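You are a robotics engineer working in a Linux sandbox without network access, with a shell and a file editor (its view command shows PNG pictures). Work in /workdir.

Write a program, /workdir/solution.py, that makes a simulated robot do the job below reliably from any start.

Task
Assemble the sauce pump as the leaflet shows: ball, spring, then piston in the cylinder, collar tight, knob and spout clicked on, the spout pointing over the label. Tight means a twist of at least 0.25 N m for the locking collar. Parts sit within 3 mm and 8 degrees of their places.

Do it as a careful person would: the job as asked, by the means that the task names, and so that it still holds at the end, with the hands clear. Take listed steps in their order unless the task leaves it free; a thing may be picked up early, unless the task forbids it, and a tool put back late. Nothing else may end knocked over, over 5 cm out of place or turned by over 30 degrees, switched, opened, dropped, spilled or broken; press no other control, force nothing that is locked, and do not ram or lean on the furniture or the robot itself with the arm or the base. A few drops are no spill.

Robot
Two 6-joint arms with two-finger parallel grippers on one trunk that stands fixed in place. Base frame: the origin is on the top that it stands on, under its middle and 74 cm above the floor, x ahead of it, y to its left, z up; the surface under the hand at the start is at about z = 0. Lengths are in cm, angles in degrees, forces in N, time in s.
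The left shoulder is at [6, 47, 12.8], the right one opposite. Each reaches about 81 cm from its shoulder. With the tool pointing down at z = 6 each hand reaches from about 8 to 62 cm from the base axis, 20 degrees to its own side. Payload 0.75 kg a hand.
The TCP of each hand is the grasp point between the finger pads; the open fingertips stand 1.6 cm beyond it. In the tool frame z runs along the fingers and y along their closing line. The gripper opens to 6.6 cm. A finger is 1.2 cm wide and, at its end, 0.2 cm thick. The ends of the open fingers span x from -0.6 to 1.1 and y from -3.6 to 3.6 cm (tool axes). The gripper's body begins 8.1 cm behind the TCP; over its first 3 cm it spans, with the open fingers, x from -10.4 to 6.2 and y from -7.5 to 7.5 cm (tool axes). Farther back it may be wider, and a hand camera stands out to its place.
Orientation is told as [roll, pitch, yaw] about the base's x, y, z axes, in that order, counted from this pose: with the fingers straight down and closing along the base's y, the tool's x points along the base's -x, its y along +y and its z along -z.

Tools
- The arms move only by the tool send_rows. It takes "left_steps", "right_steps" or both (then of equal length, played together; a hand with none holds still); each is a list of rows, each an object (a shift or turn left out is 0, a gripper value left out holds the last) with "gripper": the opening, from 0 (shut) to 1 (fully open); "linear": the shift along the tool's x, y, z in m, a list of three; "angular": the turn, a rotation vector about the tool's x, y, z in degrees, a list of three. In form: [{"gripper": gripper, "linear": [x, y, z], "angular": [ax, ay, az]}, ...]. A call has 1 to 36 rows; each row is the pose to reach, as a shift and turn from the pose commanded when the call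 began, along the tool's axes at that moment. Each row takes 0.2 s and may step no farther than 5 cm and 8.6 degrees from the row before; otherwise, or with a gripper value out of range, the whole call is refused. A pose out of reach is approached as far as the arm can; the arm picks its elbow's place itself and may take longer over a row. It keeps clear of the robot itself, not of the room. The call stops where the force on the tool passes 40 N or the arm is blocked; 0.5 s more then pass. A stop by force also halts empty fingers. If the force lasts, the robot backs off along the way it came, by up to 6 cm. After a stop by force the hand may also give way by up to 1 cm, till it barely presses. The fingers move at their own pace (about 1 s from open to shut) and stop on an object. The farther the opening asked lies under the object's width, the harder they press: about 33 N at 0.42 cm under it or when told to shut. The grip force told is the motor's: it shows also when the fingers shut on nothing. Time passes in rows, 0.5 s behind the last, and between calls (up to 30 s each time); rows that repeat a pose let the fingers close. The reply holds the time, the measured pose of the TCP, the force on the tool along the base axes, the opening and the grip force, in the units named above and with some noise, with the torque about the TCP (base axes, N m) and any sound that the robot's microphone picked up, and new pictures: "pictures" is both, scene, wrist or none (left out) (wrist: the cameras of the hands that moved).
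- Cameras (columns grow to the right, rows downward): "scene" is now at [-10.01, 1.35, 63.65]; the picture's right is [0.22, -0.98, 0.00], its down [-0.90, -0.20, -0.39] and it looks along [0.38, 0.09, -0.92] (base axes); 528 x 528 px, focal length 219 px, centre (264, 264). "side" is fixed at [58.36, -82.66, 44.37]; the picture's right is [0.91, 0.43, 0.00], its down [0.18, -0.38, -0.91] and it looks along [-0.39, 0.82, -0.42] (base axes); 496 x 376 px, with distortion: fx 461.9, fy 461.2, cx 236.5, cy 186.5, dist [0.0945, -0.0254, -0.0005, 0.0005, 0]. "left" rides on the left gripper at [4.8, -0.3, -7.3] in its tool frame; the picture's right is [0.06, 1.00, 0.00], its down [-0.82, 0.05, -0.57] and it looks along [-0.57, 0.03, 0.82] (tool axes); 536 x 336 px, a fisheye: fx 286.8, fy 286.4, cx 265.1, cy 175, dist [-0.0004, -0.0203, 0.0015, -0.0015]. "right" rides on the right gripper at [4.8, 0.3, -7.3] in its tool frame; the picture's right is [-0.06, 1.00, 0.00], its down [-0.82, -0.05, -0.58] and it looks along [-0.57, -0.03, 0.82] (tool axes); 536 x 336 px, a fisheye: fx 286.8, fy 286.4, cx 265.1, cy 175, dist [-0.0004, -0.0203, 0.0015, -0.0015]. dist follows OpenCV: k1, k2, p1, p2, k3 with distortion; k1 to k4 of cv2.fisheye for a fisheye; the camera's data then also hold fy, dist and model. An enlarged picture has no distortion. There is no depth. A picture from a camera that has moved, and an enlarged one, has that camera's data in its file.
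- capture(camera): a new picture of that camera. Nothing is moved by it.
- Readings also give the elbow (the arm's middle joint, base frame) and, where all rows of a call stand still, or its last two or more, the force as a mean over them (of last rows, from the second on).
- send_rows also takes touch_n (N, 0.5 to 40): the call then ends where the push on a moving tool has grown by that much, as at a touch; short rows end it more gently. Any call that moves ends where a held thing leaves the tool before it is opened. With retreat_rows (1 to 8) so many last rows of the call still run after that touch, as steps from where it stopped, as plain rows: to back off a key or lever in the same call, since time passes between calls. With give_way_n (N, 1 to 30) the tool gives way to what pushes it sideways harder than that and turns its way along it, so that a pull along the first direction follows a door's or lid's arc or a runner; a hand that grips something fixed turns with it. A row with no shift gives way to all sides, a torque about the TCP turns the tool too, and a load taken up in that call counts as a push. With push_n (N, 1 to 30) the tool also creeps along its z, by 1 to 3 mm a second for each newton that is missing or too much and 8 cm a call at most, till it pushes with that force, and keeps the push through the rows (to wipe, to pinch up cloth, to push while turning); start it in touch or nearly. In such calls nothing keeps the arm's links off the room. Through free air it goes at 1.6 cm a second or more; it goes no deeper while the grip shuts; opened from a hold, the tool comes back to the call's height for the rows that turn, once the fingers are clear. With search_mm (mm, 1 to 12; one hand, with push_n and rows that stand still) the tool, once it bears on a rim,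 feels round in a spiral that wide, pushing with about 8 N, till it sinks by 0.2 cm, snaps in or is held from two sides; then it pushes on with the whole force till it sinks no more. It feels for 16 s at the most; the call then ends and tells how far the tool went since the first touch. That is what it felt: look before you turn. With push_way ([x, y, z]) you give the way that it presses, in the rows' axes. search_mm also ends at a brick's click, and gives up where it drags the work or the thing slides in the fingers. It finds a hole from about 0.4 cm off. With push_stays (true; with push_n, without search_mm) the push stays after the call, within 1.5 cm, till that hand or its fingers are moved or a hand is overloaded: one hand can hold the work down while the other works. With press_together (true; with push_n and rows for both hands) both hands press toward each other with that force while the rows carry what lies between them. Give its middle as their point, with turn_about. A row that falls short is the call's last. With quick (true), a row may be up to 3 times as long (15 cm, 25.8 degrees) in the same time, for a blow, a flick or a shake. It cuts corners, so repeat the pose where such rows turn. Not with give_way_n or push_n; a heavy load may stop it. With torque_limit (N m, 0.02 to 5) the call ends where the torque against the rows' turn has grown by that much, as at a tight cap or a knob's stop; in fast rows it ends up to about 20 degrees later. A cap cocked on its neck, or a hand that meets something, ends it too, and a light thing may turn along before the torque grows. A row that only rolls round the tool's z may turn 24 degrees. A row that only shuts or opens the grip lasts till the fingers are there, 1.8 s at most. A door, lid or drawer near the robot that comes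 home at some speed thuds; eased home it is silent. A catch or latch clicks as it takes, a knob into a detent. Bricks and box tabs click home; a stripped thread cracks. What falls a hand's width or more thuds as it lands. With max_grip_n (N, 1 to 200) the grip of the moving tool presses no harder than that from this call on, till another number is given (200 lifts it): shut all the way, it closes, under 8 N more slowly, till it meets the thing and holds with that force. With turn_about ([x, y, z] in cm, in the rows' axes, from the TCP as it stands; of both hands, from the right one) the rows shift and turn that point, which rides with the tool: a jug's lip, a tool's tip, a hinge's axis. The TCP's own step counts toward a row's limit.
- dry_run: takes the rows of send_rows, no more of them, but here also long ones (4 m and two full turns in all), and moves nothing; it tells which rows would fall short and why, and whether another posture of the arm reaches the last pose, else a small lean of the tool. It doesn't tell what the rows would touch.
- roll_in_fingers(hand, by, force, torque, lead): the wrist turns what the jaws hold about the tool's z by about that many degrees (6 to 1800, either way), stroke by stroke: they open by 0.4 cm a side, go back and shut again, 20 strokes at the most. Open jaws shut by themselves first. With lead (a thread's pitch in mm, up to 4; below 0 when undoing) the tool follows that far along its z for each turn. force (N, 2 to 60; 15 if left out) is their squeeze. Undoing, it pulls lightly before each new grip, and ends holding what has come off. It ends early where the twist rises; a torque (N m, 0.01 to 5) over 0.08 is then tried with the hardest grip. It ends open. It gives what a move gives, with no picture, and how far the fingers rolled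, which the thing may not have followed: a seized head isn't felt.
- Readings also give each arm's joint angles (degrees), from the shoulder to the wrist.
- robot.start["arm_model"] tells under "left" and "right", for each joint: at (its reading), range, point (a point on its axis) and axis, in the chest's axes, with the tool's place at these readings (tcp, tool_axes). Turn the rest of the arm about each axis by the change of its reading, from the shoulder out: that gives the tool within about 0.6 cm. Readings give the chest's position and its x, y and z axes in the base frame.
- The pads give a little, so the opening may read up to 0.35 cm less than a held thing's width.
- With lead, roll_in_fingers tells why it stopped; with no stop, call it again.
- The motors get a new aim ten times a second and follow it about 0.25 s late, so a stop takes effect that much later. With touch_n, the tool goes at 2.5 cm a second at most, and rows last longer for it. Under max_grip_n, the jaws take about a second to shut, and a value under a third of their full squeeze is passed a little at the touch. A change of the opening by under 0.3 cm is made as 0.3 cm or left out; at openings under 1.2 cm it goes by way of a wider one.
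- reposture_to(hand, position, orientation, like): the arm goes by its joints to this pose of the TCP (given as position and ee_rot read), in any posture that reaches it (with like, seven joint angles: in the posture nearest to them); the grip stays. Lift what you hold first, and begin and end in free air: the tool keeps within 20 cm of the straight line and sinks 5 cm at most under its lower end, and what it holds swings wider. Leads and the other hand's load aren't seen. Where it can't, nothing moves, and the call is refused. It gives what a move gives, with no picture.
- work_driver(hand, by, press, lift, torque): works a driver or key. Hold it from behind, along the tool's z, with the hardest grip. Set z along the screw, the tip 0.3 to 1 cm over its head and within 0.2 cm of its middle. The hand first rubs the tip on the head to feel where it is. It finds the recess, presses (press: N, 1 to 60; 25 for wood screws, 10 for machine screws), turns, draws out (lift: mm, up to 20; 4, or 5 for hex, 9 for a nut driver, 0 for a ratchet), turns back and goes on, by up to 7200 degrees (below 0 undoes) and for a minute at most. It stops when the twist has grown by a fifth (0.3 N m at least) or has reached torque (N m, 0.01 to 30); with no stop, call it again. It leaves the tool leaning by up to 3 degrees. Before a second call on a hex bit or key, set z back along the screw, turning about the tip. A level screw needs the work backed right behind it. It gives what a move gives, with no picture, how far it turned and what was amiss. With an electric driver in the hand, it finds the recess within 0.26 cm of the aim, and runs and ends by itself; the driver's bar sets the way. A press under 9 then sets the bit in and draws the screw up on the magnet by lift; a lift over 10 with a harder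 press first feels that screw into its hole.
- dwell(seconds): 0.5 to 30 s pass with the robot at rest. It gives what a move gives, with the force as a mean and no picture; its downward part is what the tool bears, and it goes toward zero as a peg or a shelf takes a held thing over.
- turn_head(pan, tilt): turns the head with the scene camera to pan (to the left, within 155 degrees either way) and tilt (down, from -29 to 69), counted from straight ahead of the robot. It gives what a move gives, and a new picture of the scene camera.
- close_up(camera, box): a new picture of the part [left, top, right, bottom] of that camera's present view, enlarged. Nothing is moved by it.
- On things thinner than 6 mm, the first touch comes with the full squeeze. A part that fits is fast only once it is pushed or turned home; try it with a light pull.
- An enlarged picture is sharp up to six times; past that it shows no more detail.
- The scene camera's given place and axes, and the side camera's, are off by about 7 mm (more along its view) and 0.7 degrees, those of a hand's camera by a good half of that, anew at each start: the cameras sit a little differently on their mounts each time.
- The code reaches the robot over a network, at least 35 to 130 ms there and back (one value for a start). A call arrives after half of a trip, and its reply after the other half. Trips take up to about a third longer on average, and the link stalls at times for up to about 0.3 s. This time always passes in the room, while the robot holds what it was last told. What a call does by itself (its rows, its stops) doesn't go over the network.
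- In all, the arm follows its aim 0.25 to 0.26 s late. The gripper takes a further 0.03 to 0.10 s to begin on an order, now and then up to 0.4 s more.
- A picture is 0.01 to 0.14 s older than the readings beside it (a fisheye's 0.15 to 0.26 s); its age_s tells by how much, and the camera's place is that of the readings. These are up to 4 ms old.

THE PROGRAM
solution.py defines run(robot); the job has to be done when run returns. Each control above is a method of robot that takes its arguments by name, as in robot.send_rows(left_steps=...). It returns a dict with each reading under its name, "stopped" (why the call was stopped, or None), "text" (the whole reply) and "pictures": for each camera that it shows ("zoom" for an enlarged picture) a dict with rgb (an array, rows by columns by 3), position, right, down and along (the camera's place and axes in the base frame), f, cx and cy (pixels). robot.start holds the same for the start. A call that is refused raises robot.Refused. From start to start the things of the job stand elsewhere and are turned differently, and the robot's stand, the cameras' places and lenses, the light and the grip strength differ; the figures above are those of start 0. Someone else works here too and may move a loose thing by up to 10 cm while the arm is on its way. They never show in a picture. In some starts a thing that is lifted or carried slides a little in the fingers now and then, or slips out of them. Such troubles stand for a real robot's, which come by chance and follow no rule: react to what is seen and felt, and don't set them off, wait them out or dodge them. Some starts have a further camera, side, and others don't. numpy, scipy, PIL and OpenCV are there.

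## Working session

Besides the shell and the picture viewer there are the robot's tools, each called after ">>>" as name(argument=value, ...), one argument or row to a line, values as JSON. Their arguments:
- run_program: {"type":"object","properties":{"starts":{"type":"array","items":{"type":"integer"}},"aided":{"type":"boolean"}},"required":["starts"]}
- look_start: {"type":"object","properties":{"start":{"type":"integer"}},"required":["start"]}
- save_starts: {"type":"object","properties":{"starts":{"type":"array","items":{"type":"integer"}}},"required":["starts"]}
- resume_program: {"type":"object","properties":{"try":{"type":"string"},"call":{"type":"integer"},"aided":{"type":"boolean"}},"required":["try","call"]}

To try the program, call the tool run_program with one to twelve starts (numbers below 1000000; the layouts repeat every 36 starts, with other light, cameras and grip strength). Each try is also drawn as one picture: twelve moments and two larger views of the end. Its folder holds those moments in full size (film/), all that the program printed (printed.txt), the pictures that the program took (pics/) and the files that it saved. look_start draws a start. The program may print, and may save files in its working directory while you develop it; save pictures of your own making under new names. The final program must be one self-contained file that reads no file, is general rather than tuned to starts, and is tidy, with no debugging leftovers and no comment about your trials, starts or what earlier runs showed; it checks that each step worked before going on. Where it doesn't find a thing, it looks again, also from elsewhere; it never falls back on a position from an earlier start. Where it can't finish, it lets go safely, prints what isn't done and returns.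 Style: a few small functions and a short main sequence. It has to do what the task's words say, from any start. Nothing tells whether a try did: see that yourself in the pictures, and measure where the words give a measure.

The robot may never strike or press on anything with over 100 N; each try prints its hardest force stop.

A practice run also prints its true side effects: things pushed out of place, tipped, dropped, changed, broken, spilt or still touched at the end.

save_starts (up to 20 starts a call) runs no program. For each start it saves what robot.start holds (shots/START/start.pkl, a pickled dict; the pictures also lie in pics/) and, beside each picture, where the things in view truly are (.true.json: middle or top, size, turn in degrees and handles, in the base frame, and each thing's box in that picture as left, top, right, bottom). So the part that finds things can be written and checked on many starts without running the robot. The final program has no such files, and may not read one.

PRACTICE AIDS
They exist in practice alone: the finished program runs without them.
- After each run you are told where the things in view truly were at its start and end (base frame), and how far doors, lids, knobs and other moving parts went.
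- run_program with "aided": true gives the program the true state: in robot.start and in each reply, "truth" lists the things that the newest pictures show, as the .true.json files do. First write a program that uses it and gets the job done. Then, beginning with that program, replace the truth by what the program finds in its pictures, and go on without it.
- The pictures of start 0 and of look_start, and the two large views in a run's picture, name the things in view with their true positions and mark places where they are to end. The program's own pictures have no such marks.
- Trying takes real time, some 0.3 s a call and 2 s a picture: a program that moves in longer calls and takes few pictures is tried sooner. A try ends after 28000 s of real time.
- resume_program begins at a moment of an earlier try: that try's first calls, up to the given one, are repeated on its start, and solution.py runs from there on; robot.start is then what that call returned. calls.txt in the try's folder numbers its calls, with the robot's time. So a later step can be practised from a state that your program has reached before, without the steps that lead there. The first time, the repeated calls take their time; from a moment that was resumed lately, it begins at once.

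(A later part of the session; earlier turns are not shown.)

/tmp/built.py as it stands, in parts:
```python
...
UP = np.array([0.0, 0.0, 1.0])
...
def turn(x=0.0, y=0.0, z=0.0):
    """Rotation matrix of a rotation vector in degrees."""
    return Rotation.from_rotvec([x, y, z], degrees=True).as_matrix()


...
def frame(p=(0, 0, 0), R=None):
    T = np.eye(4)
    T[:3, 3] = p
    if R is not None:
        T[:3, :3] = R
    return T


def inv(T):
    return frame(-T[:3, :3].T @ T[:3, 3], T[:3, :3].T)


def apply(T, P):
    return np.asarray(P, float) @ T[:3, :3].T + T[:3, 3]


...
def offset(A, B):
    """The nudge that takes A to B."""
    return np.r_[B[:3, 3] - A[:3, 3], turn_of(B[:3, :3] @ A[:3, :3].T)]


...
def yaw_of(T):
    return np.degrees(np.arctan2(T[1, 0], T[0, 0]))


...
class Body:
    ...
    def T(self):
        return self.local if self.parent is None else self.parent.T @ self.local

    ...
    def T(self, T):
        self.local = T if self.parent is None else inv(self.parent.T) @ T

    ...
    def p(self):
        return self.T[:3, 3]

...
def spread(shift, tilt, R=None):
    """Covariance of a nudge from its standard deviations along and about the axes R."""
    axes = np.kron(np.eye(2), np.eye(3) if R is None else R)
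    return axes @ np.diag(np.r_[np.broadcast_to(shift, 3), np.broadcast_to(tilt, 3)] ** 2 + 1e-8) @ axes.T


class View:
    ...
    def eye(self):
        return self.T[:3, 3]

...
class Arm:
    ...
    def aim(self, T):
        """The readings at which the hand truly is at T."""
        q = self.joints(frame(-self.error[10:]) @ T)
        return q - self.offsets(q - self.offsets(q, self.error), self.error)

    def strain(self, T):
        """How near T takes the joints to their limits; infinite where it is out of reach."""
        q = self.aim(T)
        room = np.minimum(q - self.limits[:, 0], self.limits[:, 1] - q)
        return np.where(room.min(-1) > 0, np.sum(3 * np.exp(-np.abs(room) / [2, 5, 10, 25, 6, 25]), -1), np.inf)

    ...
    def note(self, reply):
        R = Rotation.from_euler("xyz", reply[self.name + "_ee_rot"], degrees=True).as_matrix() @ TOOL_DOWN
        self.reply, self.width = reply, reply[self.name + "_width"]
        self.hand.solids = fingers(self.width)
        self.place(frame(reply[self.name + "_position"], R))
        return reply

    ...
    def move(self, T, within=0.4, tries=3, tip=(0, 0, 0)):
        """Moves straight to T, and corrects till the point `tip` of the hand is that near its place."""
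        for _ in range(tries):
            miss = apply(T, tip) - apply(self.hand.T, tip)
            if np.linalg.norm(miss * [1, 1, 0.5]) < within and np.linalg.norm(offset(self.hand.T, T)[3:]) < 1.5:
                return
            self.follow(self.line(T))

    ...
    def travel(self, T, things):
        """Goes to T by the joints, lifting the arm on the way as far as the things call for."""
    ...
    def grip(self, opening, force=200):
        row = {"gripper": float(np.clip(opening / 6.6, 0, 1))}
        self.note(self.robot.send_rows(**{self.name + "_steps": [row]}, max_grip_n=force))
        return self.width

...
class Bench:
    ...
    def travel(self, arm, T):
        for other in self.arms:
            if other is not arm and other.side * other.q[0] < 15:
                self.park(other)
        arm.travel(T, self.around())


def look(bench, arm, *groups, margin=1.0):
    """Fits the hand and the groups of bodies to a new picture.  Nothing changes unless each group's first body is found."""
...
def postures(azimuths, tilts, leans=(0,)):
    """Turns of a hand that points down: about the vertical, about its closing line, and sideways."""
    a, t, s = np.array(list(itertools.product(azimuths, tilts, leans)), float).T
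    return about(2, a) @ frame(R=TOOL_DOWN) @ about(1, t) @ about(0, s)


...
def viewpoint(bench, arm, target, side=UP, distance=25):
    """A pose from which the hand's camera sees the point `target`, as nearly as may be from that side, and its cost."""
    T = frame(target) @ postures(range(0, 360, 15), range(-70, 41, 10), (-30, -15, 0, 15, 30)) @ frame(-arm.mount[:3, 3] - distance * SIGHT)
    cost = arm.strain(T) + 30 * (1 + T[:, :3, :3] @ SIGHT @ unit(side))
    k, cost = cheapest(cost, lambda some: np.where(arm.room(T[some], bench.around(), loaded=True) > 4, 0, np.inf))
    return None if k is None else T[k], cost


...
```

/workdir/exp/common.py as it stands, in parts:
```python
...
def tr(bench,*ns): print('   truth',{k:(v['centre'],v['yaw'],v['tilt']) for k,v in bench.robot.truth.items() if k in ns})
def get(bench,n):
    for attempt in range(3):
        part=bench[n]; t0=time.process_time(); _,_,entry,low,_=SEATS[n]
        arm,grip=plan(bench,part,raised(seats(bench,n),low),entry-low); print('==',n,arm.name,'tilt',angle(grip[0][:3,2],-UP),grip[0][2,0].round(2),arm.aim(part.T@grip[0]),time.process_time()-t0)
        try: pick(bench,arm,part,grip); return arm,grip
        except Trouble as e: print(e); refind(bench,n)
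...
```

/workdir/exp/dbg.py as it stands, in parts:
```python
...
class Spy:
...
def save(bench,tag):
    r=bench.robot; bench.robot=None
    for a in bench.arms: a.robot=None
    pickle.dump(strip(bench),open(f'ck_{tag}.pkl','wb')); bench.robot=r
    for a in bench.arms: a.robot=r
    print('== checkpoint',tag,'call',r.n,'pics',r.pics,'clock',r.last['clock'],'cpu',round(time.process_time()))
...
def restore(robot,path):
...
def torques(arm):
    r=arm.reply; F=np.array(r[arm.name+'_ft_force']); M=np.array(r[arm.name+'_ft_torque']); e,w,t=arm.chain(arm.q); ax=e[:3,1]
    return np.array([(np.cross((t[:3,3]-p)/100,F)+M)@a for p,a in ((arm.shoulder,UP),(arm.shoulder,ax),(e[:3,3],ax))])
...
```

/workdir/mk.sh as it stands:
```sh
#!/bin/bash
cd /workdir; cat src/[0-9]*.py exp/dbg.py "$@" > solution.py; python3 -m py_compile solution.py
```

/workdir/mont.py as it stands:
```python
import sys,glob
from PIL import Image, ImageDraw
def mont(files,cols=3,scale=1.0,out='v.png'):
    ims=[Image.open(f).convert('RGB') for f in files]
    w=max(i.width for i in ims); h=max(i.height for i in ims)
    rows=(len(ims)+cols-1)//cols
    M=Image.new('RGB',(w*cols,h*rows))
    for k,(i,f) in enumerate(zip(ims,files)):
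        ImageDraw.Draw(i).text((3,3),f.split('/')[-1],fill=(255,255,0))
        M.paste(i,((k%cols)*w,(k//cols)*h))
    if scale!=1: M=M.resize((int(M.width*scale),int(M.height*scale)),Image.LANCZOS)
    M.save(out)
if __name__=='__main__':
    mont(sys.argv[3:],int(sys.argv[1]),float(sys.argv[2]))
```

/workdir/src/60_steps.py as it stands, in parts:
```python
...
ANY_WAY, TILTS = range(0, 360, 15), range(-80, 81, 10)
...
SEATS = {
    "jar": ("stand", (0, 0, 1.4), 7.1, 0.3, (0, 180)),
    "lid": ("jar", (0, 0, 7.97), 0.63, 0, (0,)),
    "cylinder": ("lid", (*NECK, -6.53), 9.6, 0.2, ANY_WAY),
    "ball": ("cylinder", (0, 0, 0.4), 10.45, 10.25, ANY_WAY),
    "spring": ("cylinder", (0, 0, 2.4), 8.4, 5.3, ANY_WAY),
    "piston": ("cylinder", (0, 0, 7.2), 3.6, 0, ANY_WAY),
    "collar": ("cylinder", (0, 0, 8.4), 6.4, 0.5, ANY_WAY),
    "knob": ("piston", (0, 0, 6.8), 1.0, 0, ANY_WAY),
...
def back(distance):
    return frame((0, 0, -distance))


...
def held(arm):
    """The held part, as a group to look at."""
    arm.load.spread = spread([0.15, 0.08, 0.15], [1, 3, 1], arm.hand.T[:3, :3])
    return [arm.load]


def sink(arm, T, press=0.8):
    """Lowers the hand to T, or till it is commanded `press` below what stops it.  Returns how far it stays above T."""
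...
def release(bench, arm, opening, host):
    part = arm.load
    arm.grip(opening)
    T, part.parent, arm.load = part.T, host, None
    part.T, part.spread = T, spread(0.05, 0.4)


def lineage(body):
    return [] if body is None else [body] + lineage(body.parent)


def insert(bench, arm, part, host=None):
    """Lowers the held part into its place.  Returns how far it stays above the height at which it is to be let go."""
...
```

```bash
cd /workdir; cat >> exp/common.py <<'EOF'
def push(arm,n,rows=3,**o):
    p0=arm.hand.T.copy(); t0=arm.reply['clock']
    r=arm.note(arm.robot.send_rows(**{arm.name+'_steps':[{'linear':[0,0,0]}]*rows},push_n=n,push_way=(arm.hand.T[:3,:3].T@-UP).tolist(),**o))
    print('  push',n,rows,offset(p0,arm.hand.T),'z',arm.hand.p[2].round(2),'F',r[arm.name+'_ft_force'],r.get(arm.name+'_mean force'),torques(arm),round(r['clock']-t0,1),r['stopped']); return r
EOF
cat > exp/c2.py <<'EOF'
def run(robot):
    robot=Spy(robot); bench=restore(robot,'/workdir/runs/021_start7/ck_collar_on.pkl'); arm=bench.arms[0]
    for k in range(7):
        push(arm,3,3,pictures='wrist'); tr(bench,'collar','piston','lid')
    push(arm,3,3,pictures='wrist',search_mm=4); tr(bench,'collar','piston','lid')
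    look(bench,arm,held(arm)+lineage(bench['lid']))
    save(bench,'collar_on')
EOF
./mk.sh exp/common.py exp/c2.py
```

```text
(no output)
```

>>> resume_program(
  try="021_start7",
  call=309,
  aided=true,
)

```text
start 7: the program ran to its end; ended at 485 s after 9 calls; force stops 0; side effects: pump collar is still touched; picture: runs/022_start7/film.png
truly, at the start (base frame, cm): sauce pump stand middle [20.3, -3.0, 4.3], turned 60.0 degrees; sauce jar middle [43.8, 1.8, 4.3], turned -148.0 degrees; pump lid middle [26.3, 29.4, 1.6], turned -68.0 degrees; pump cylinder middle [14.6, -20.0, 5.4], turned 53.0 degrees; valve ball middle [28.5, -28.0, 2.8], turned -90.0 degrees; pump spring middle [38.3, -16.6, 2.4], turned -155.0 degrees; pump piston middle [41.8, -21.2, 3.9], turned 18.0 degrees; locking collar middle [24.3, 11.0, 1.4], turned -166.0 degrees; plunger knob middle [34.3, 17.0, 1.4], turned -161.0 degrees; pump spout middle [20.5, -31.6, 0.9], turned -20.0 degrees; leaflet middle [58.8, -31.1, 13.3], turned -89.0 degrees
truly, at the end (base frame, cm): sauce pump stand middle [20.3, -3.0, 4.3], turned 60.0 degrees; sauce jar middle [20.4, -3.1, 5.7], turned -119.0 degrees; pump lid middle [20.3, -3.3, 10.9], turned 61.0 degrees; pump cylinder middle [18.7, -2.4, 8.2], turned 41.0 degrees; pump piston middle [18.6, -2.4, 13.9], turned 120.0 degrees; locking collar middle [18.5, -2.3, 14.9], turned -179.0 degrees; plunger knob middle [34.3, 17.0, 1.4], turned -161.0 degrees; pump spout middle [20.5, -31.6, 0.9], turned -20.0 degrees; leaflet middle [58.8, -31.1, 13.3], turned -89.0 degrees
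on': ([18.6, -2.5, 13.9], 121.0, 2), 'collar': ([18.8, -2.4, 16.9], -179.0, 1)}
  push 3 3 [-0.04  0.05 -0.    0.13  0.13 -0.07] z 17.89 F [0.4, 1.2, 2.5] [1.92, -3.81, 7.09] [ 0.48 -1.66 -0.97] 1.2 None
   truth {'lid': ([20.3, -3.3, 10.8], 61.0, 0), 'piston': ([18.6, -2.5, 13.9], 121.0, 2), 'collar': ([18.7, -2.3, 16.9], -179.0, 1)}
  push 3 3 [ 0.   -0.06 -0.03 -0.41  0.02  0.01] z 17.86 F [6.5, -14.2, 15.6] [3.91, -8.6, 10.5] [ 1.33 -6.82 -7.93] 1.2 None
   truth {'lid': ([20.3, -3.3, 10.8], 61.0, 0), 'piston': ([18.6, -2.6, 13.9], 121.0, 3), 'collar': ([18.7, -2.4, 16.9], -179.0, 1)}
  push 3 3 [-0.09  0.08  0.03  0.2   0.06 -0.07] z 17.89 F [-1.5, 4.9, 3.3] [2.26, -4.27, 8.61] [ 0.03 -2.34 -0.48] 1.2 None
   truth {'lid': ([20.3, -3.3, 10.8], 61.0, 0), 'piston': ([18.5, -2.5, 13.9], 121.0, 3), 'collar': ([18.6, -2.3, 16.9], -179.0, 1)}
  push 3 3 [ 0.02 -0.1  -0.06 -0.34 -0.19  0.15] z 17.83 F [6.3, -14.8, 16.8] [2.63, -5.79, 9.93] [ 1.16 -7.37 -8.4 ] 1.2 None
   truth {'lid': ([20.3, -3.3, 10.8], 61.0, 0), 'piston': ([18.6, -2.6, 13.9], 121.0, 3), 'collar': ([18.7, -2.4, 16.9], -179.0, 2)}
  push 3 3 [-0.01  0.07  0.03  0.27  0.12 -0.21] z 17.86 F [-2.4, 4.0, 4.1] [1.47, -2.74, 8.71] [-0.57 -2.73 -0.85] 1.1 None
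   truth {'lid': ([20.3, -3.3, 10.8], 61.0, 0), 'piston': ([18.5, -2.5, 13.9], 121.0, 3), 'collar': ([18.6, -2.3, 16.9], -179.0, 1)}
  push 3 3 [ 0.03 -0.08 -0.01 -0.4  -0.11  0.25] z 17.85 F [6.0, -15.2, 16.1] [3.13, -6.61, 10.78] [ 0.94 -7.05 -8.28] 1.2 None
   truth {'lid': ([20.3, -3.3, 10.8], 61.0, 0), 'piston': ([18.5, -2.6, 13.9], 121.0, 3), 'collar': ([18.7, -2.5, 16.9], -179.0, 2)}
   ! 8 send_rows {'stopped': 'stopped in row 3 (left hand): it sank and bears again, or is held from two sides; the commanded pose is now the measured one', 'the left tool went since the first touch': [-0.18, 0.15, -2.02]}
  push 3 3 [-0.17  0.1  -2.03 -0.19  0.04 -0.08] z 15.81 F [2.8, -6.6, 4.3] [1.05, -2.83, 8.37] [ 0.47 -1.66 -2.69] 8.8 stopped in row 3 (left hand): it sank and bears again, or is held from two sides; the commanded pose is now the measured one
   truth {'lid': ([20.3, -3.3, 10.9], 61.0, 0), 'piston': ([18.6, -2.4, 13.9], 120.0, 2), 'collar': ([18.5, -2.3, 14.9], -179.0, 2)}
 look0 #9 l ok hand[ 0.13  0.09 -0.12  0.11 -0.01 -0.01] 0.4s collar:0.73/236[-0.25  0.02  0.12] t2/2 lid:0.75/64[-0.13  0.1   0.16] t0/0 jar:0.00/0[-0.26 -0.06  0.12] t0/0 stand:0.00/0[-0.18 -0.13  0.06] t0/0
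== checkpoint collar_on call 9 pics 9 clock 484.7 cpu 1
```

```bash
cd /workdir; tail -3 runs/021_start7/calls.txt | cut -c1-200; head -3 runs/021_start7/calls.txt | cut -c1-200
```

```text
307 466.7 s send_rows
308 467.5 s send_rows
309 467.6 s close_up
1 3.5 s send_rows
2 6.9 s send_rows
3 10.2 s send_rows
```

```bash
cd /workdir; cat > exp/c2.py <<'EOF'
def run(robot):
    robot=Spy(robot); bench=restore(robot,'/workdir/runs/022_start7/ck_collar_on.pkl'); arm=bench.arms[0]; part=bench['collar']
    for k in range(3):
        push(arm,3,3,pictures='wrist',search_mm=4); tr(bench,'collar','piston','lid')
    release(bench,arm,6.6,bench['lid']); arm.move(arm.hand.T@back(6)); part.spread=spread(0.2,2); look(bench,arm,lineage(part),[bench['piston']]); tr(bench,'collar','piston','lid')
    arm=bench.arms[1]
    Ts=frame(apply(part.T,(0,0,1.6)))@postures(ANY_WAY,[0])@frame((0,0,-0.7)); k=np.argmin(arm.strain(Ts)); print(arm.aim(Ts[k])); G=inv(part.T)@Ts[k]
    bench.travel(arm,part.T@G@back(7)); arm.grip(6.6); part.spread=spread(0.05,1); look(bench,arm,lineage(part)); arm.move(part.T@G@back(3),0.1); look(bench,arm,lineage(part))
    arm.move(part.T@G@back(1.5),0.1); sink(arm,part.T@G); arm.move(part.T@G,0.08); print(offset(part.T@G,arm.hand.T))
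    save(bench,'over')
    for k in range(2):
        r=arm.note(robot.roll_in_fingers(hand='right',by=720,force=15,torque=0.4,lead=3)); print(r['text']); robot.capture(camera='right'); tr(bench,'collar','piston','lid','jar','stand')
EOF
./mk.sh exp/common.py exp/c2.py
```

```text
(no output)
```

>>> resume_program(
  try="022_start7",
  call=318,
  aided=true,
)

```text
start 7: the program ran to its end; ended at 688 s after 35 calls; force stops 0; side effects: none; picture: runs/023_start7/film.png
truly, at the start (base frame, cm): sauce pump stand middle [20.3, -3.0, 4.3], turned 60.0 degrees; sauce jar middle [43.8, 1.8, 4.3], turned -148.0 degrees; pump lid middle [26.3, 29.4, 1.6], turned -68.0 degrees; pump cylinder middle [14.6, -20.0, 5.4], turned 53.0 degrees; valve ball middle [28.5, -28.0, 2.8], turned -90.0 degrees; pump spring middle [38.3, -16.6, 2.4], turned -155.0 degrees; pump piston middle [41.8, -21.2, 3.9], turned 18.0 degrees; locking collar middle [24.3, 11.0, 1.4], turned -166.0 degrees; plunger knob middle [34.3, 17.0, 1.4], turned -161.0 degrees; pump spout middle [20.5, -31.6, 0.9], turned -20.0 degrees; leaflet middle [58.8, -31.1, 13.3], turned -89.0 degrees
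truly, at the end (base frame, cm): sauce pump stand middle [20.4, -3.0, 4.3], turned 60.0 degrees; sauce jar middle [20.5, -2.9, 5.7], turned -121.0 degrees; pump lid middle [20.6, -2.9, 10.9], turned 60.0 degrees; pump cylinder middle [19.0, -1.9, 8.2], turned 43.0 degrees; pump piston middle [19.0, -1.9, 13.9], turned 123.0 degrees; locking collar middle [19.1, -2.0, 13.5], turned 23.0 degrees; plunger knob middle [34.3, 17.0, 1.4], turned -161.0 degrees; pump spout middle [20.5, -31.6, 0.9], turned -20.0 degrees; tined rotor middle [31.0, 85.5, 6.1], turned -90.0 degrees
-0.76] t1/0 lid:0.34/59[-0.32 -0.53  0.19] t0/0 jar:0.00/0[-0.33 -0.39  0.15] t0/0 stand:0.00/0[-0.35 -0.16  0.08] t0/0
[-0.11 -0.03 -0.2  -0.23  0.03 -0.3 ]
== checkpoint over call 31 pics 6 clock 582.1 cpu 2
   ! 32 roll_in_fingers {'fingers rolled': 153.0, 'strokes': 5}
clock: 649.7
left_position: [27.75, 57.27, 25.64]
left_ee_rot: [0.0, -0.5, 25.4]
left_ft_force: [2.9, 0.8, 2.8]
left_mean force: [2.04, 1.01, 2.56]
left_ft_torque: [-0.06, 0.19, -0.01]
left_width: 6.6
left_gripper_force: 0.0
left_joint angles: [-25.3, -22.5, 0.0, 107.1, 0.0, 95.0, 0.0]
left_elbow: [0.62, 44.4, 42.81]
right_position: [19.38, -2.42, 12.39]
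right_ee_rot: [0.4, -2.9, -101.1]
right_ft_force: [-1.8, -5.1, 0.1]
right_mean force: [-2.5, -7.11, -1.18]
right_ft_torque: [-0.3, 0.02, 0.12]
right_width: 6.56
right_gripper_force: 0.1
right_joint angles: [73.6, 24.8, 0.0, 75.2, -0.7, 82.9, 174.7]
right_elbow: [11.09, -29.7, 37.48]
chest position: [0.0, -0.0, 12.79]
chest axes: [[1.0, 0.0, 0.0], [0.0, 1.0, 0.0], [0.0, 0.0, 1.0]]
head pan, tilt: [-0.1, 60.0]
fingers rolled: 153.0
strokes: 5
   truth {'stand': ([20.4, -3.0, 4.3], 60.0, 0), 'jar': ([20.4, -2.8, 5.7], -120.0, 0), 'lid': ([20.5, -2.8, 10.9], 60.0, 0), 'piston': ([18.9, -1.8, 13.9], 124.0, 0), 'collar': ([18.9, -1.9, 13.5], 24.0, 0)}
   ! 34 roll_in_fingers {'stopped': 'the force on the tool changed by as much as was asked; the commanded pose is now the measured one', 'fingers rolled': 1.0, 'strokes': 1}
clock: 688.2
left_position: [27.73, 57.26, 25.6]
left_ee_rot: [0.0, -0.5, 25.4]
left_ft_force: [0.6, -0.1, -0.8]
left_ft_torque: [-0.03, 0.01, -0.01]
left_width: 6.6
left_gripper_force: 0.0
left_joint angles: [-25.3, -22.6, 0.0, 107.3, 0.0, 94.8, 0.1]
left_elbow: [0.62, 44.4, 42.81]
right_position: [19.56, -2.5, 15.28]
right_ee_rot: [-0.3, -4.0, -101.7]
right_ft_force: [-2.4, -13.2, -6.8]
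right_ft_torque: [0.29, 0.0, 0.08]
right_width: 6.6
right_gripper_force: 0.0
right_joint angles: [73.1, 24.8, 0.0, 69.7, -0.1, 89.5, 174.7]
right_elbow: [11.2, -29.8, 37.51]
chest position: [0.0, -0.0, 12.79]
chest axes: [[1.0, 0.0, 0.0], [0.0, 1.0, 0.0], [0.0, 0.0, 1.0]]
head pan, tilt: [-0.1, 60.0]
stopped: the force on the tool changed by as much as was asked; the commanded pose is now the measured one
fingers rolled: 1.0
strokes: 1
   truth {'stand': ([20.4, -3.0, 4.3], 60.0, 0), 'jar': ([20.5, -2.9, 5.7], -121.0, 0), 'lid': ([20.6, -2.9, 10.9], 60.0, 0), 'piston': ([19.0, -1.9, 13.9], 123.0, 0), 'collar': ([19.1, -2.0, 13.5], 23.0, 0)}
```

```bash
cd /workdir; head -16 runs/023_start7/printed.txt | cut -c1-330;  python3 mont.py 3 0.7 runs/023_start7/look00{0,1,2}.jpg $(ls runs/023_start7/pics/*.png | tail -2) runs/023_start7/film/$(ls runs/023_start7/film | tail -1); ls runs/023_start7/film runs/023_start7/
```

```text
   ! 1 send_rows {'the left tool went since the first touch': [0.45, 0.08, -0.15]}
  push 3 3 [ 0.52  0.09 -1.48 -1.08  0.56  0.92] z 14.23 F [-12.9, 22.1, 5.9] [2.63, -3.96, 7.62] [-3.28 -3.52  3.86] 18.6 None
   truth {'lid': ([20.6, -3.1, 10.9], 61.0, 0), 'piston': ([19.0, -2.1, 13.9], 125.0, 0), 'collar': ([19.0, -2.2, 13.6], -179.0, 0)}
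   ! 2 send_rows {'the left tool went since the first touch': [0.06, 0.05, -0.07]}
  push 3 3 [ 0.08  0.06 -0.06  0.1   0.4  -4.28] z 14.17 F [-12.5, 18.2, 2.2] [-5.74, 4.69, 8.56] [-3.56 -1.75  3.97] 17.2 None
   truth {'lid': ([20.6, -3.0, 10.9], 61.0, 0), 'piston': ([19.0, -2.1, 13.9], 125.0, 0), 'collar': ([19.1, -2.2, 13.6], 177.0, 0)}
   ! 3 send_rows {'the left tool went since the first touch': [-0.24, 0.48, -0.07]}
  push 3 3 [-0.24  0.44 -0.1   0.93 -1.09 -2.94] z 14.07 F [-1.0, -5.1, 9.4] [-4.27, 2.62, 8.3] [-1.18 -4.55 -3.9 ] 17.4 None
   truth {'lid': ([20.4, -2.6, 10.9], 60.0, 0), 'piston': ([18.8, -1.6, 13.9], 124.0, 0), 'collar': ([18.9, -1.7, 13.6], 174.0, 0)}
 look0 #7 l FAIL hand[ 0.14  0.07  0.03 -0.   -0.01 -0.  ] 0.6s collar:0.25/263[ 0.04  0.38 -0.84] t2/0 lid:0.32/101[-0.23 -0.5   0.16] t0/0 jar:0.00/0[-0.26 -0.36  0.12] t0/0 stand:0.31/9[-0.28 -0.13  0.06] t0/0 piston:0.64/77[-0.24 -0.55  0.17] t1/0
   truth {'lid': ([20.4, -2.7, 10.9], 60.0, 0), 'piston': ([18.8, -1.7, 13.9], 124.0, 0), 'collar': ([18.8, -1.8, 13.6], 174.0, 0)}
[73.96 35.6  61.78 -1.73 83.96 -3.54]
 look1 #18 r ok hand[ 0.14  0.11 -0.73 -0.36  0.05 -0.17] 0.4s collar:0.69/248[-0.02  0.41 -0.79] t1/0 lid:0.21/64[-0.29 -0.5   0.18] t0/0 jar:0.00/0[-0.31 -0.36  0.14] t0/0 stand:0.00/0[-0.34 -0.13  0.08] t0/0
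 look2 #21 r ok hand[-0.03  0.07 -0.08  0.06  0.25  0.11] 0.4s collar:0.69/248[-0.08  0.4  -0.76] t1/0 lid:0.34/59[-0.32 -0.53  0.19] t0/0 jar:0.00/0[-0.33 -0.39  0.15] t0/0 stand:0.00/0[-0.35 -0.16  0.08] t0/0
[-0.11 -0.03 -0.2  -0.23  0.03 -0.3 ]
== checkpoint over call 31 pics 6 clock 582.1 cpu 2
runs/023_start7/:
calls.txt
ck_over.pkl
film
film.png
look000.jpg
look000.pkl
look001.jpg
look001.pkl
look002.jpg
look002.pkl
moves.txt
pics
printed.txt
solution.py

runs/023_start7/film:
00_468s.png
01_503s.png
02_503s.png
03_538s.png
04_538s.png
05_567s.png
06_567s.png
07_650s.png
08_650s.png
09_688s.png
10_688s.png
11_688s.png
```

View /workdir/v.png

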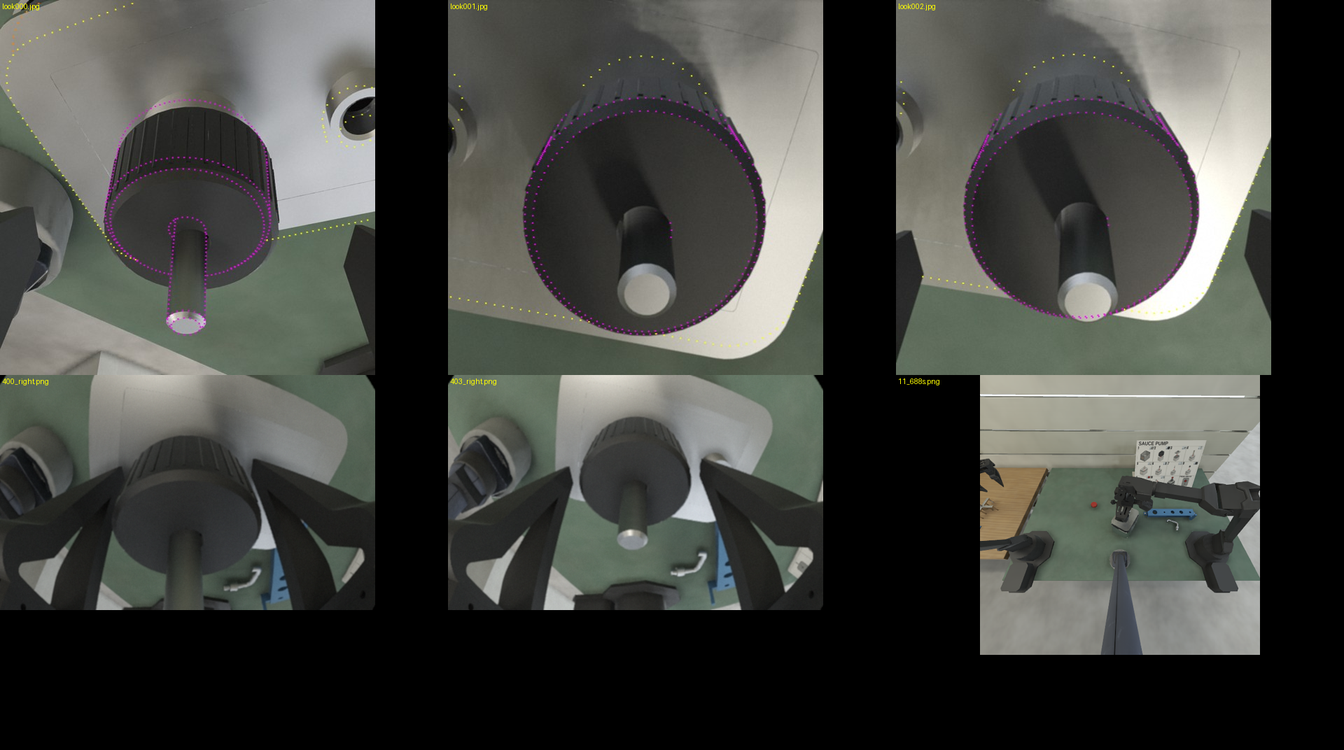

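```bash
cd /workdir; cat > exp/c2.py <<'EOF'
def roll(arm,by,step,dz=0,**o):
    n=int(np.ceil(abs(by)/step)); q0=arm.q[5]; p0=arm.hand.p.copy(); t0=arm.reply['clock']
    r=arm.note(arm.robot.send_rows(**{arm.name+'_steps':[{'linear':[0,0,dz/100*(k+1)/n],'angular':[0,0,by*(k+1)/n]} for k in range(n)]},**o))
    print('  roll',by,'got',round(arm.q[5]-q0,1),'q',arm.q[5].round(),arm.hand.p-p0,'F',r[arm.name+'_ft_force'],'M',r[arm.name+'_ft_torque'],'w',arm.width,r[arm.name+'_gripper_force'],round(r['clock']-t0,1),r['stopped']); return r
def run(robot):
    robot=Spy(robot); bench=restore(robot,'/workdir/runs/023_start7/ck_over.pkl'); arm=bench.arms[1]; part=bench['collar']
    for k in range(9):
        arm.grip(6.2); 
        while arm.q[5]>-95: roll(arm,max(-100-arm.q[5],-170),20)
        arm.grip(0,15)
        for j in range(2): 
            r=roll(arm,100,10,0.07,torque_limit=0.3,pictures='wrist'); tr(bench,'collar','lid')
            if r['stopped']: break
        if r['stopped']: break
    for t in (0.1,0.2,0.3,0.4,0.6):
        r=roll(arm,24,2,0,torque_limit=t,pictures='wrist'); tr(bench,'collar','lid','stand'); r=arm.note(robot.dwell(seconds=0.5)); print(r['right_ft_torque'])
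    save(bench,'tight')
EOF
./mk.sh exp/common.py exp/c2.py
```

```text
(no output)
```

>>> resume_program(
  try="023_start7",
  call=349,
  aided=true,
)

```text
start 7: the program ran to its end; ended at 681 s after 56 calls; force stops 0; side effects: pump collar is still touched; picture: runs/024_start7/film.png
truly, at the start (base frame, cm): sauce pump stand middle [20.3, -3.0, 4.3], turned 60.0 degrees; sauce jar middle [43.8, 1.8, 4.3], turned -148.0 degrees; pump lid middle [26.3, 29.4, 1.6], turned -68.0 degrees; pump cylinder middle [14.6, -20.0, 5.4], turned 53.0 degrees; valve ball middle [28.5, -28.0, 2.8], turned -90.0 degrees; pump spring middle [38.3, -16.6, 2.4], turned -155.0 degrees; pump piston middle [41.8, -21.2, 3.9], turned 18.0 degrees; locking collar middle [24.3, 11.0, 1.4], turned -166.0 degrees; plunger knob middle [34.3, 17.0, 1.4], turned -161.0 degrees; pump spout middle [20.5, -31.6, 0.9], turned -20.0 degrees; leaflet middle [58.8, -31.1, 13.3], turned -89.0 degrees
truly, at the end (base frame, cm): sauce pump stand middle [20.3, -2.9, 4.3], turned 59.0 degrees; sauce jar middle [20.3, -2.9, 5.7], turned -123.0 degrees; pump lid middle [20.3, -2.9, 10.9], turned 56.0 degrees; pump cylinder middle [18.8, -1.9, 8.2], turned 39.0 degrees; pump piston middle [18.8, -1.9, 13.9], turned 120.0 degrees; locking collar middle [18.8, -1.9, 12.8], turned 162.0 degrees; plunger knob middle [34.3, 17.0, 1.4], turned -161.0 degrees; pump spout middle [20.5, -31.6, 0.9], turned -20.0 degrees; tined rotor middle [31.0, 85.5, 6.1], turned -90.0 degrees
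e grew by the amount asked; the commanded pose is now the measured one
   truth {'lid': ([20.3, -2.8, 10.8], 57.0, 0), 'collar': ([18.8, -1.8, 12.8], 166.0, 0)}
   ! 47 send_rows {'stopped': 'stopped in row 4 (right hand): the torque grew by the amount asked; the commanded pose is now the measured one'}
  roll 24 got 2.4 q -35.0 [ 0.04 -0.02 -0.  ] F [2.2, 11.2, 6.4] M [-0.42, 0.26, -0.17] w 4.86 12.0 1.2 stopped in row 4 (right hand): the torque grew by the amount asked; the commanded pose is now the measured one
   truth {'stand': ([20.3, -2.9, 4.3], 59.0, 0), 'lid': ([20.3, -2.9, 10.9], 56.0, 0), 'collar': ([18.8, -1.9, 12.8], 164.0, 0)}
[-0.35, 0.22, -0.14]
   ! 49 send_rows {'stopped': 'stopped in row 3 (right hand): the torque grew by the amount asked; the commanded pose is now the measured one'}
  roll 24 got 1.4 q -34.0 [ 0.02 -0.   -0.  ] F [3.0, 10.1, 5.1] M [-0.34, 0.25, -0.21] w 4.86 12.2 1.2 stopped in row 3 (right hand): the torque grew by the amount asked; the commanded pose is now the measured one
   truth {'stand': ([20.3, -2.9, 4.3], 59.0, 0), 'lid': ([20.3, -2.9, 10.9], 56.0, 0), 'collar': ([18.8, -1.9, 12.8], 163.0, 0)}
[-0.31, 0.24, -0.11]
   ! 51 send_rows {'stopped': 'stopped in row 4 (right hand): the torque grew by the amount asked; the commanded pose is now the measured one'}
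  roll 24 got 1.5 q -32.0 [-0.01  0.04 -0.01] F [2.4, 10.7, 6.5] M [-0.33, 0.16, -0.2] w 4.88 12.5 1.3 stopped in row 4 (right hand): the torque grew by the amount asked; the commanded pose is now the measured one
   truth {'stand': ([20.3, -2.9, 4.3], 59.0, 0), 'lid': ([20.3, -2.9, 10.9], 56.0, 0), 'collar': ([18.8, -1.9, 12.8], 164.0, 0)}
[-0.31, 0.19, -0.19]
   ! 53 send_rows {'stopped': 'stopped in row 4 (right hand): the torque grew by the amount asked; the commanded pose is now the measured one'}
  roll 24 got 3.1 q -29.0 [ 0.05 -0.03  0.01] F [3.8, 10.1, 6.9] M [-0.33, 0.18, -0.24] w 4.91 12.9 1.5 stopped in row 4 (right hand): the torque grew by the amount asked; the commanded pose is now the measured one
   truth {'stand': ([20.3, -2.9, 4.3], 59.0, 0), 'lid': ([20.3, -2.9, 10.9], 56.0, 0), 'collar': ([18.8, -1.9, 12.8], 163.0, 0)}
[-0.29, 0.22, -0.2]
  roll 24 got 20.8 q -9.0 [0.1  0.07 0.01] F [2.1, 1.1, 0.3] M [-0.02, 0.05, 0.6] w 4.88 11.8 4.2 None
   truth {'stand': ([20.3, -2.9, 4.3], 59.0, 0), 'lid': ([20.3, -2.9, 10.9], 56.0, 0), 'collar': ([18.8, -1.9, 12.8], 163.0, 0)}
[0.07, 0.02, 0.58]
== checkpoint tight call 56 pics 20 clock 681.0 cpu 1
```

```bash
cd /workdir; grep -v "^   !.*commanded pose is now" runs/024_start7/printed.txt | cut -c1-220
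```

```text
  roll -97.4332150677497 got -96.9 q -99.0 [-0.09  0.07  0.13] F [0.2, 0.9, -2.5] M [0.03, -0.07, 0.02] w 6.17 0.0 1.6 None
  roll 100 got 99.4 q -0.0 [ 0.12  0.05 -0.  ] F [0.6, -2.0, 0.8] M [-0.11, -0.06, 0.1] w 4.91 13.6 2.5 None
   truth {'lid': ([20.2, -2.8, 11.1], 57.0, 1), 'collar': ([18.7, -1.8, 13.7], 74.0, 1)}
  roll 100 got 99.6 q 99.0 [ 0.36 -0.16 -0.01] F [2.2, -1.2, 0.4] M [0.22, -0.02, 0.09] w 4.91 13.4 2.6 None
   truth {'lid': ([20.4, -2.6, 11.1], 60.0, 2), 'collar': ([18.9, -1.6, 13.7], -26.0, 2)}
  roll -170 got -169.4 q -70.0 [-0.09  0.05  0.05] F [0.5, -2.1, -2.0] M [-0.2, 0.09, -0.05] w 6.22 0.0 2.5 None
  roll -30.459791408064007 got -30.3 q -100.0 [0.01 0.01 0.02] F [0.7, 1.8, -1.4] M [-0.11, 0.09, 0.0] w 6.22 0.1 0.9 None
  roll 100 got 99.2 q -1.0 [ 0.07  0.11 -0.03] F [1.7, 1.0, 0.6] M [-0.3, 0.07, 0.03] w 4.91 13.6 2.6 None
   truth {'lid': ([20.2, -2.7, 11.0], 58.0, 1), 'collar': ([18.7, -1.7, 13.5], -125.0, 1)}
  roll 100 got 100.0 q 99.0 [ 0.3  -0.19 -0.  ] F [4.3, 2.5, 3.4] M [-0.02, 0.13, 0.08] w 4.91 13.7 2.5 None
   truth {'lid': ([20.4, -2.6, 11.0], 59.0, 2), 'collar': ([18.8, -1.6, 13.5], 135.0, 2)}
  roll -170 got -169.2 q -70.0 [-0.07  0.05 -0.04] F [0.3, -0.3, -2.4] M [0.27, -0.06, -0.03] w 6.21 0.0 2.5 None
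  roll -30.147120577050956 got -30.3 q -100.0 [-0.05 -0.02  0.02] F [-0.1, 0.5, -1.5] M [0.09, 0.01, 0.03] w 6.21 0.1 1.2 None
  roll 100 got 99.3 q -1.0 [ 0.02  0.09 -0.01] F [-1.1, -2.6, 0.0] M [0.12, 0.04, 0.07] w 4.86 13.1 2.6 None
   truth {'lid': ([20.3, -2.6, 11.0], 59.0, 1), 'collar': ([18.7, -1.7, 13.4], 36.0, 1)}
  roll 100 got 99.8 q 99.0 [ 0.23 -0.16 -0.09] F [1.5, -2.1, 2.1] M [0.17, -0.04, 0.08] w 4.86 12.9 2.6 None
   truth {'lid': ([20.4, -2.6, 10.9], 60.0, 1), 'collar': ([18.8, -1.6, 13.4], -63.0, 1)}
  roll -170 got -169.3 q -70.0 [-0.09 -0.01  0.02] F [1.0, 0.6, -0.9] M [0.1, 0.0, 0.01] w 6.15 0.0 2.4 None
  roll -29.831802730295408 got -29.9 q -100.0 [-0.04 -0.03  0.02] F [-1.4, -5.8, -2.7] M [0.01, -0.09, -0.05] w 6.15 0.1 1.0 None
  roll 100 got 99.4 q -1.0 [ 0.07  0.11 -0.06] F [1.2, 2.5, -0.3] M [-0.14, 0.09, 0.05] w 4.86 13.3 2.6 None
   truth {'lid': ([20.2, -2.7, 10.9], 58.0, 1), 'collar': ([18.6, -1.7, 13.3], -163.0, 1)}
  roll 100 got 100.0 q 99.0 [ 0.33 -0.21 -0.05] F [3.2, 6.6, 7.9] M [-0.23, 0.09, 0.07] w 4.86 13.8 2.5 None
   truth {'lid': ([20.4, -2.6, 10.9], 60.0, 1), 'collar': ([18.8, -1.6, 13.2], 97.0, 1)}
  roll -170 got -169.2 q -70.0 [-0.12  0.12  0.03] F [-1.8, -6.4, -3.6] M [0.24, -0.02, 0.01] w 6.15 0.0 2.4 None
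  roll -30.251591819958065 got -30.7 q -100.0 [-0.02 -0.01  0.02] F [-1.3, -1.9, -0.3] M [-0.1, 0.02, -0.03] w 6.15 0.0 1.1 None
  roll 100 got 99.5 q -1.0 [ 0.    0.04 -0.02] F [-0.2, -3.3, 0.4] M [-0.25, 0.08, 0.02] w 4.86 13.4 2.5 None
   truth {'lid': ([20.2, -2.7, 10.9], 58.0, 1), 'collar': ([18.7, -1.7, 13.2], -4.0, 1)}
  roll 100 got 100.0 q 99.0 [ 0.3  -0.17 -0.11] F [-1.0, -10.7, -0.4] M [0.29, 0.03, 0.08] w 4.86 13.8 2.6 None
   truth {'lid': ([20.4, -2.6, 10.9], 60.0, 0), 'collar': ([18.8, -1.6, 13.1], -104.0, 0)}
  roll -170 got -169.2 q -70.0 [-0.09  0.16 -0.02] F [1.4, 5.6, 2.2] M [0.0, -0.03, -0.01] w 6.15 0.0 2.4 None
  roll -30.023151787641723 got -30.1 q -100.0 [-0.01 -0.05  0.01] F [0.3, -0.9, -0.6] M [0.14, -0.04, 0.0] w 6.15 0.1 0.9 None
  roll 100 got 99.2 q -1.0 [0.02 0.04 0.  ] F [-0.6, -3.8, 0.6] M [-0.27, 0.08, 0.05] w 4.9 13.3 2.6 None
   truth {'lid': ([20.2, -2.7, 10.9], 57.0, 0), 'collar': ([18.7, -1.7, 13.1], 156.0, 0)}
  roll 100 got 100.2 q 99.0 [ 0.28 -0.15 -0.05] F [-0.5, -9.3, 0.0] M [0.23, 0.03, 0.06] w 4.9 14.7 2.6 None
   truth {'lid': ([20.4, -2.6, 11.0], 59.0, 1), 'collar': ([18.8, -1.6, 13.0], 56.0, 1)}
  roll -170 got -169.6 q -70.0 [-0.02  0.05  0.  ] F [-1.7, -6.4, -1.9] M [0.14, -0.02, -0.01] w 6.19 0.1 2.4 None
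  roll -29.862075349354086 got -30.2 q -100.0 [0.01 0.13 0.  ] F [1.7, 6.2, 2.3] M [-0.22, 0.13, -0.08] w 6.19 0.1 1.1 None
  roll 100 got 99.2 q -1.0 [ 0.03  0.09 -0.04] F [0.5, 0.2, 1.0] M [-0.34, 0.11, 0.04] w 4.91 13.7 2.6 None
   truth {'lid': ([20.2, -2.7, 10.9], 58.0, 1), 'collar': ([18.7, -1.7, 12.9], -44.0, 1)}
  roll 100 got 100.0 q 99.0 [ 0.28 -0.21 -0.06] F [1.8, -2.7, 4.2] M [0.14, 0.08, 0.06] w 4.91 13.7 2.6 None
   truth {'lid': ([20.4, -2.6, 10.9], 59.0, 0), 'collar': ([18.8, -1.6, 12.9], -144.0, 1)}
  roll -170 got -168.8 q -70.0 [-0.11  0.11  0.01] F [1.8, 4.8, 1.4] M [-0.09, -0.03, 0.0] w 6.21 0.0 2.4 None
  roll -30.228987207270777 got -30.4 q -100.0 [-0.03 -0.01 -0.01] F [-0.5, -1.9, -1.1] M [0.2, -0.15, 0.04] w 6.21 0.1 0.9 None
  roll 100 got 63.4 q -37.0 [-0.05  0.16 -0.01] F [3.3, 10.3, 5.3] M [-0.27, 0.08, -0.29] w 4.86 12.7 2.4 stopped in row 8 (right hand): the torque grew by the amount asked; the commanded pose is now the measured one
   truth {'lid': ([20.3, -2.8, 10.8], 57.0, 0), 'collar': ([18.8, -1.8, 12.8], 166.0, 0)}
  roll 24 got 2.4 q -35.0 [ 0.04 -0.02 -0.  ] F [2.2, 11.2, 6.4] M [-0.42, 0.26, -0.17] w 4.86 12.0 1.2 stopped in row 4 (right hand): the torque grew by the amount asked; the commanded pose is now the measured one
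   truth {'stand': ([20.3, -2.9, 4.3], 59.0, 0), 'lid': ([20.3, -2.9, 10.9], 56.0, 0), 'collar': ([18.8, -1.9, 12.8], 164.0, 0)}
[-0.35, 0.22, -0.14]
  roll 24 got 1.4 q -34.0 [ 0.02 -0.   -0.  ] F [3.0, 10.1, 5.1] M [-0.34, 0.25, -0.21] w 4.86 12.2 1.2 stopped in row 3 (right hand): the torque grew by the amount asked; the commanded pose is now the measured one
   truth {'stand': ([20.3, -2.9, 4.3], 59.0, 0), 'lid': ([20.3, -2.9, 10.9], 56.0, 0), 'collar': ([18.8, -1.9, 12.8], 163.0, 0)}
[-0.31, 0.24, -0.11]
  roll 24 got 1.5 q -32.0 [-0.01  0.04 -0.01] F [2.4, 10.7, 6.5] M [-0.33, 0.16, -0.2] w 4.88 12.5 1.3 stopped in row 4 (right hand): the torque grew by the amount asked; the commanded pose is now the measured one
   truth {'stand': ([20.3, -2.9, 4.3], 59.0, 0), 'lid': ([20.3, -2.9, 10.9], 56.0, 0), 'collar': ([18.8, -1.9, 12.8], 164.0, 0)}
[-0.31, 0.19, -0.19]
  roll 24 got 3.1 q -29.0 [ 0.05 -0.03  0.01] F [3.8, 10.1, 6.9] M [-0.33, 0.18, -0.24] w 4.91 12.9 1.5 stopped in row 4 (right hand): the torque grew by the amount asked; the commanded pose is now the measured one
   truth {'stand': ([20.3, -2.9, 4.3], 59.0, 0), 'lid': ([20.3, -2.9, 10.9], 56.0, 0), 'collar': ([18.8, -1.9, 12.8], 163.0, 0)}
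[-0.29, 0.22, -0.2]
  roll 24 got 20.8 q -9.0 [0.1  0.07 0.01] F [2.1, 1.1, 0.3] M [-0.02, 0.05, 0.6] w 4.88 11.8 4.2 None
   truth {'stand': ([20.3, -2.9, 4.3], 59.0, 0), 'lid': ([20.3, -2.9, 10.9], 56.0, 0), 'collar': ([18.8, -1.9, 12.8], 163.0, 0)}
[0.07, 0.02, 0.58]
== checkpoint tight call 56 pics 20 clock 681.0 cpu 1
```

```bash
cd /workdir; cat >> exp/common.py <<'EOF'
def renew(bench,names):
    for n in names:
        b=bench[n]; b.parent=bench[SEATS[n][0]]; b.local=frame(SEATS[n][1],turn(z=round(yaw_of(b.local)/180)*180 if n in('jar','lid') else 0)); b.spread=spread([0.05,0.05,0.02],[0.1,0.1,0.4])
    bench['lid'].spread=spread([0.2,0.2,0.02],[0.1,0.1,2])
    for a in bench.arms[::-1]:
        a.cover=a.cover+np.eye(13)*0.3**2
        bench.travel(a,viewpoint(bench,a,bench['lid'].p,UP,27)[0]); look(bench,a,lineage(bench['lid'])+[bench[n] for n in names if n in('collar','piston','knob')],margin=2)
    bench['lid'].spread=spread([0.05,0.05,0.02],[0.1,0.1,0.4])
EOF
sed -i 's/(0, 0, 8.4), 6.4, 0.5/(0, 0, 8.57), 6.4, 0.8/' src/60_steps.py
cat > exp/c3.py <<'EOF'
def run(robot):
    robot=Spy(robot); bench=restore(robot,'/workdir/runs/024_start7/ck_tight.pkl'); arm=bench.arms[1]
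    arm.grip(6.6); arm.move(arm.hand.T@back(8))
    renew(bench,('jar','lid','cylinder','ball','spring','piston','collar'))
    arm,grip=get(bench,'knob'); part=bench['knob']; VERB[0]=True
    print('width',arm.width,'in hand',offset(part.local,inv(grip[0]))); print('left',insert(bench,arm,part,'piston'),robot.n)
    look(bench,arm,held(arm)+lineage(bench['lid'])); tr(bench,'knob','piston')
    save(bench,'knob_on')
    for n,o in ((3,{}),(3,dict(search_mm=3)),(8,{}),(12,{}),(16,{}),(20,{}),(25,{})):
        r=push(arm,n,8 if not o else 3,pictures='wrist',**o); tr(bench,'knob','piston')
    save(bench,'knob_in')
EOF
./mk.sh exp/common.py exp/c3.py
```

```text
(no output)
```

>>> resume_program(
  try="024_start7",
  call=405,
  aided=true,
)

```text
start 7: the program ran to its end; ended at 814 s after 70 calls; force stops 0; side effects: pump knob is still touched; picture: runs/025_start7/film.png
truly, at the start (base frame, cm): sauce pump stand middle [20.3, -3.0, 4.3], turned 60.0 degrees; sauce jar middle [43.8, 1.8, 4.3], turned -148.0 degrees; pump lid middle [26.3, 29.4, 1.6], turned -68.0 degrees; pump cylinder middle [14.6, -20.0, 5.4], turned 53.0 degrees; valve ball middle [28.5, -28.0, 2.8], turned -90.0 degrees; pump spring middle [38.3, -16.6, 2.4], turned -155.0 degrees; pump piston middle [41.8, -21.2, 3.9], turned 18.0 degrees; locking collar middle [24.3, 11.0, 1.4], turned -166.0 degrees; plunger knob middle [34.3, 17.0, 1.4], turned -161.0 degrees; pump spout middle [20.5, -31.6, 0.9], turned -20.0 degrees; leaflet middle [58.8, -31.1, 13.3], turned -89.0 degrees
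truly, at the end (base frame, cm): sauce pump stand middle [20.3, -3.0, 4.3], turned 59.0 degrees; sauce jar middle [20.4, -3.1, 5.7], turned -122.0 degrees; pump lid middle [20.5, -3.2, 10.8], turned 58.0 degrees; pump cylinder middle [19.0, -2.2, 8.2], turned 41.0 degrees; pump piston middle [19.0, -2.3, 13.8], turned 128.0 degrees; locking collar middle [19.0, -2.2, 12.8], turned 164.0 degrees; plunger knob middle [18.9, -2.6, 18.1], turned 60.0 degrees; pump spout middle [20.5, -31.6, 0.9], turned -20.0 degrees; leaflet middle [58.8, -31.1, 13.3], turned -89.0 degrees
nk rows1 miss[ 0.02  0.01  0.47 -0.61 -0.14 -0.14] z20.41 F[8.0, -17.4, 8.1] tau[ 1.53 -2.36 -5.97] ask[-0.12  0.    0.98] got[-0.04 -0.41  0.82] w3.88
left 0.984206582551419 62
 look7 #63 l ok hand[ 0.1   0.12 -0.11  0.08 -0.03  0.01] 0.3s knob:0.91/178[-0.24 -0.04  0.12] t1/1 lid:0.92/61[-0.28 -0.15  0.18] t0/0 jar:0.00/0[-0.29 -0.18  0.16] t0/0 stand:0.00/0[-0.28 -0.16  0.1 ] t0/0
   truth {'piston': ([18.8, -2.0, 13.9], 121.0, 1), 'knob': ([19.0, -1.9, 19.1], 59.0, 1)}
== checkpoint knob_on call 63 pics 9 clock 790.9 cpu 6
  push 3 8 [-0.12 -0.11  0.06 -0.53 -0.09  0.14] z 20.36 F [4.5, -14.0, 8.1] [6.7, -16.06, 8.99] [ 0.28 -2.63 -5.14] 2.5 None
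   truth {'piston': ([18.8, -2.0, 13.9], 121.0, 1), 'knob': ([18.9, -1.9, 19.1], 59.0, 1)}
   ! 65 send_rows {'stopped': 'stopped in row 3 (left hand): it sank and bears again, or is held from two sides; the commanded pose is now the measured one', 'the left tool went since the first touch': [0.07, -0.45, -0.9]}
  push 3 3 [ 0.02 -0.48 -0.91 -1.82  0.27  0.05] z 19.45 F [0.5, 0.2, 4.9] [1.13, -3.57, 7.71] [ 0.24 -2.36 -1.57] 9.2 stopped in row 3 (left hand): it sank and bears again, or is held from two sides; the commanded pose is now the measured one
   truth {'piston': ([19.0, -2.2, 13.9], 127.0, 3), 'knob': ([19.0, -2.4, 18.2], 59.0, 2)}
  push 8 8 [-0.04  0.01 -0.03 -0.78  0.07  0.27] z 19.42 F [3.3, -8.8, 13.5] [4.16, -9.15, 13.16] [ 0.43 -5.69 -6.01] 2.2 None
   truth {'piston': ([19.0, -2.2, 13.9], 127.0, 3), 'knob': ([18.9, -2.4, 18.2], 59.0, 3)}
  push 12 8 [-0.04 -0.01 -0.02 -0.79 -0.14  0.05] z 19.39 F [2.6, -5.4, 17.7] [3.7, -8.08, 16.42] [ 0.55 -7.99 -6.8 ] 2.2 None
   truth {'piston': ([19.0, -2.2, 13.9], 127.0, 3), 'knob': ([18.9, -2.4, 18.2], 59.0, 3)}
   ! 68 send_rows {'heard': 'snap'}
  push 16 8 [-0.08 -0.04 -0.14 -0.87 -0.08  0.16] z 19.25 F [2.8, -5.4, 21.8] [2.88, -6.12, 20.73] [  0.61 -10.05  -8.3 ] 2.1 None
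   truth {'piston': ([19.0, -2.2, 13.8], 128.0, 3), 'knob': ([18.8, -2.4, 18.1], 60.0, 5)}
  push 20 8 [-0.02 -0.03 -0.02 -0.82 -0.    0.12] z 19.23 F [1.4, -3.9, 26.7] [2.73, -4.44, 25.23] [  0.14 -12.7   -9.76] 2.2 None
   truth {'piston': ([19.0, -2.3, 13.8], 128.0, 3), 'knob': ([18.8, -2.5, 18.1], 60.0, 5)}
  push 25 8 [ 0.08 -0.03 -0.05 -1.02 -0.31  0.1 ] z 19.17 F [3.4, -2.6, 32.5] [2.7, -4.34, 30.5] [  1.4  -15.84 -11.99] 2.2 None
   truth {'piston': ([19.0, -2.3, 13.8], 128.0, 3), 'knob': ([18.9, -2.6, 18.1], 60.0, 4)}
== checkpoint knob_in call 70 pics 16 clock 813.5 cpu 6
```

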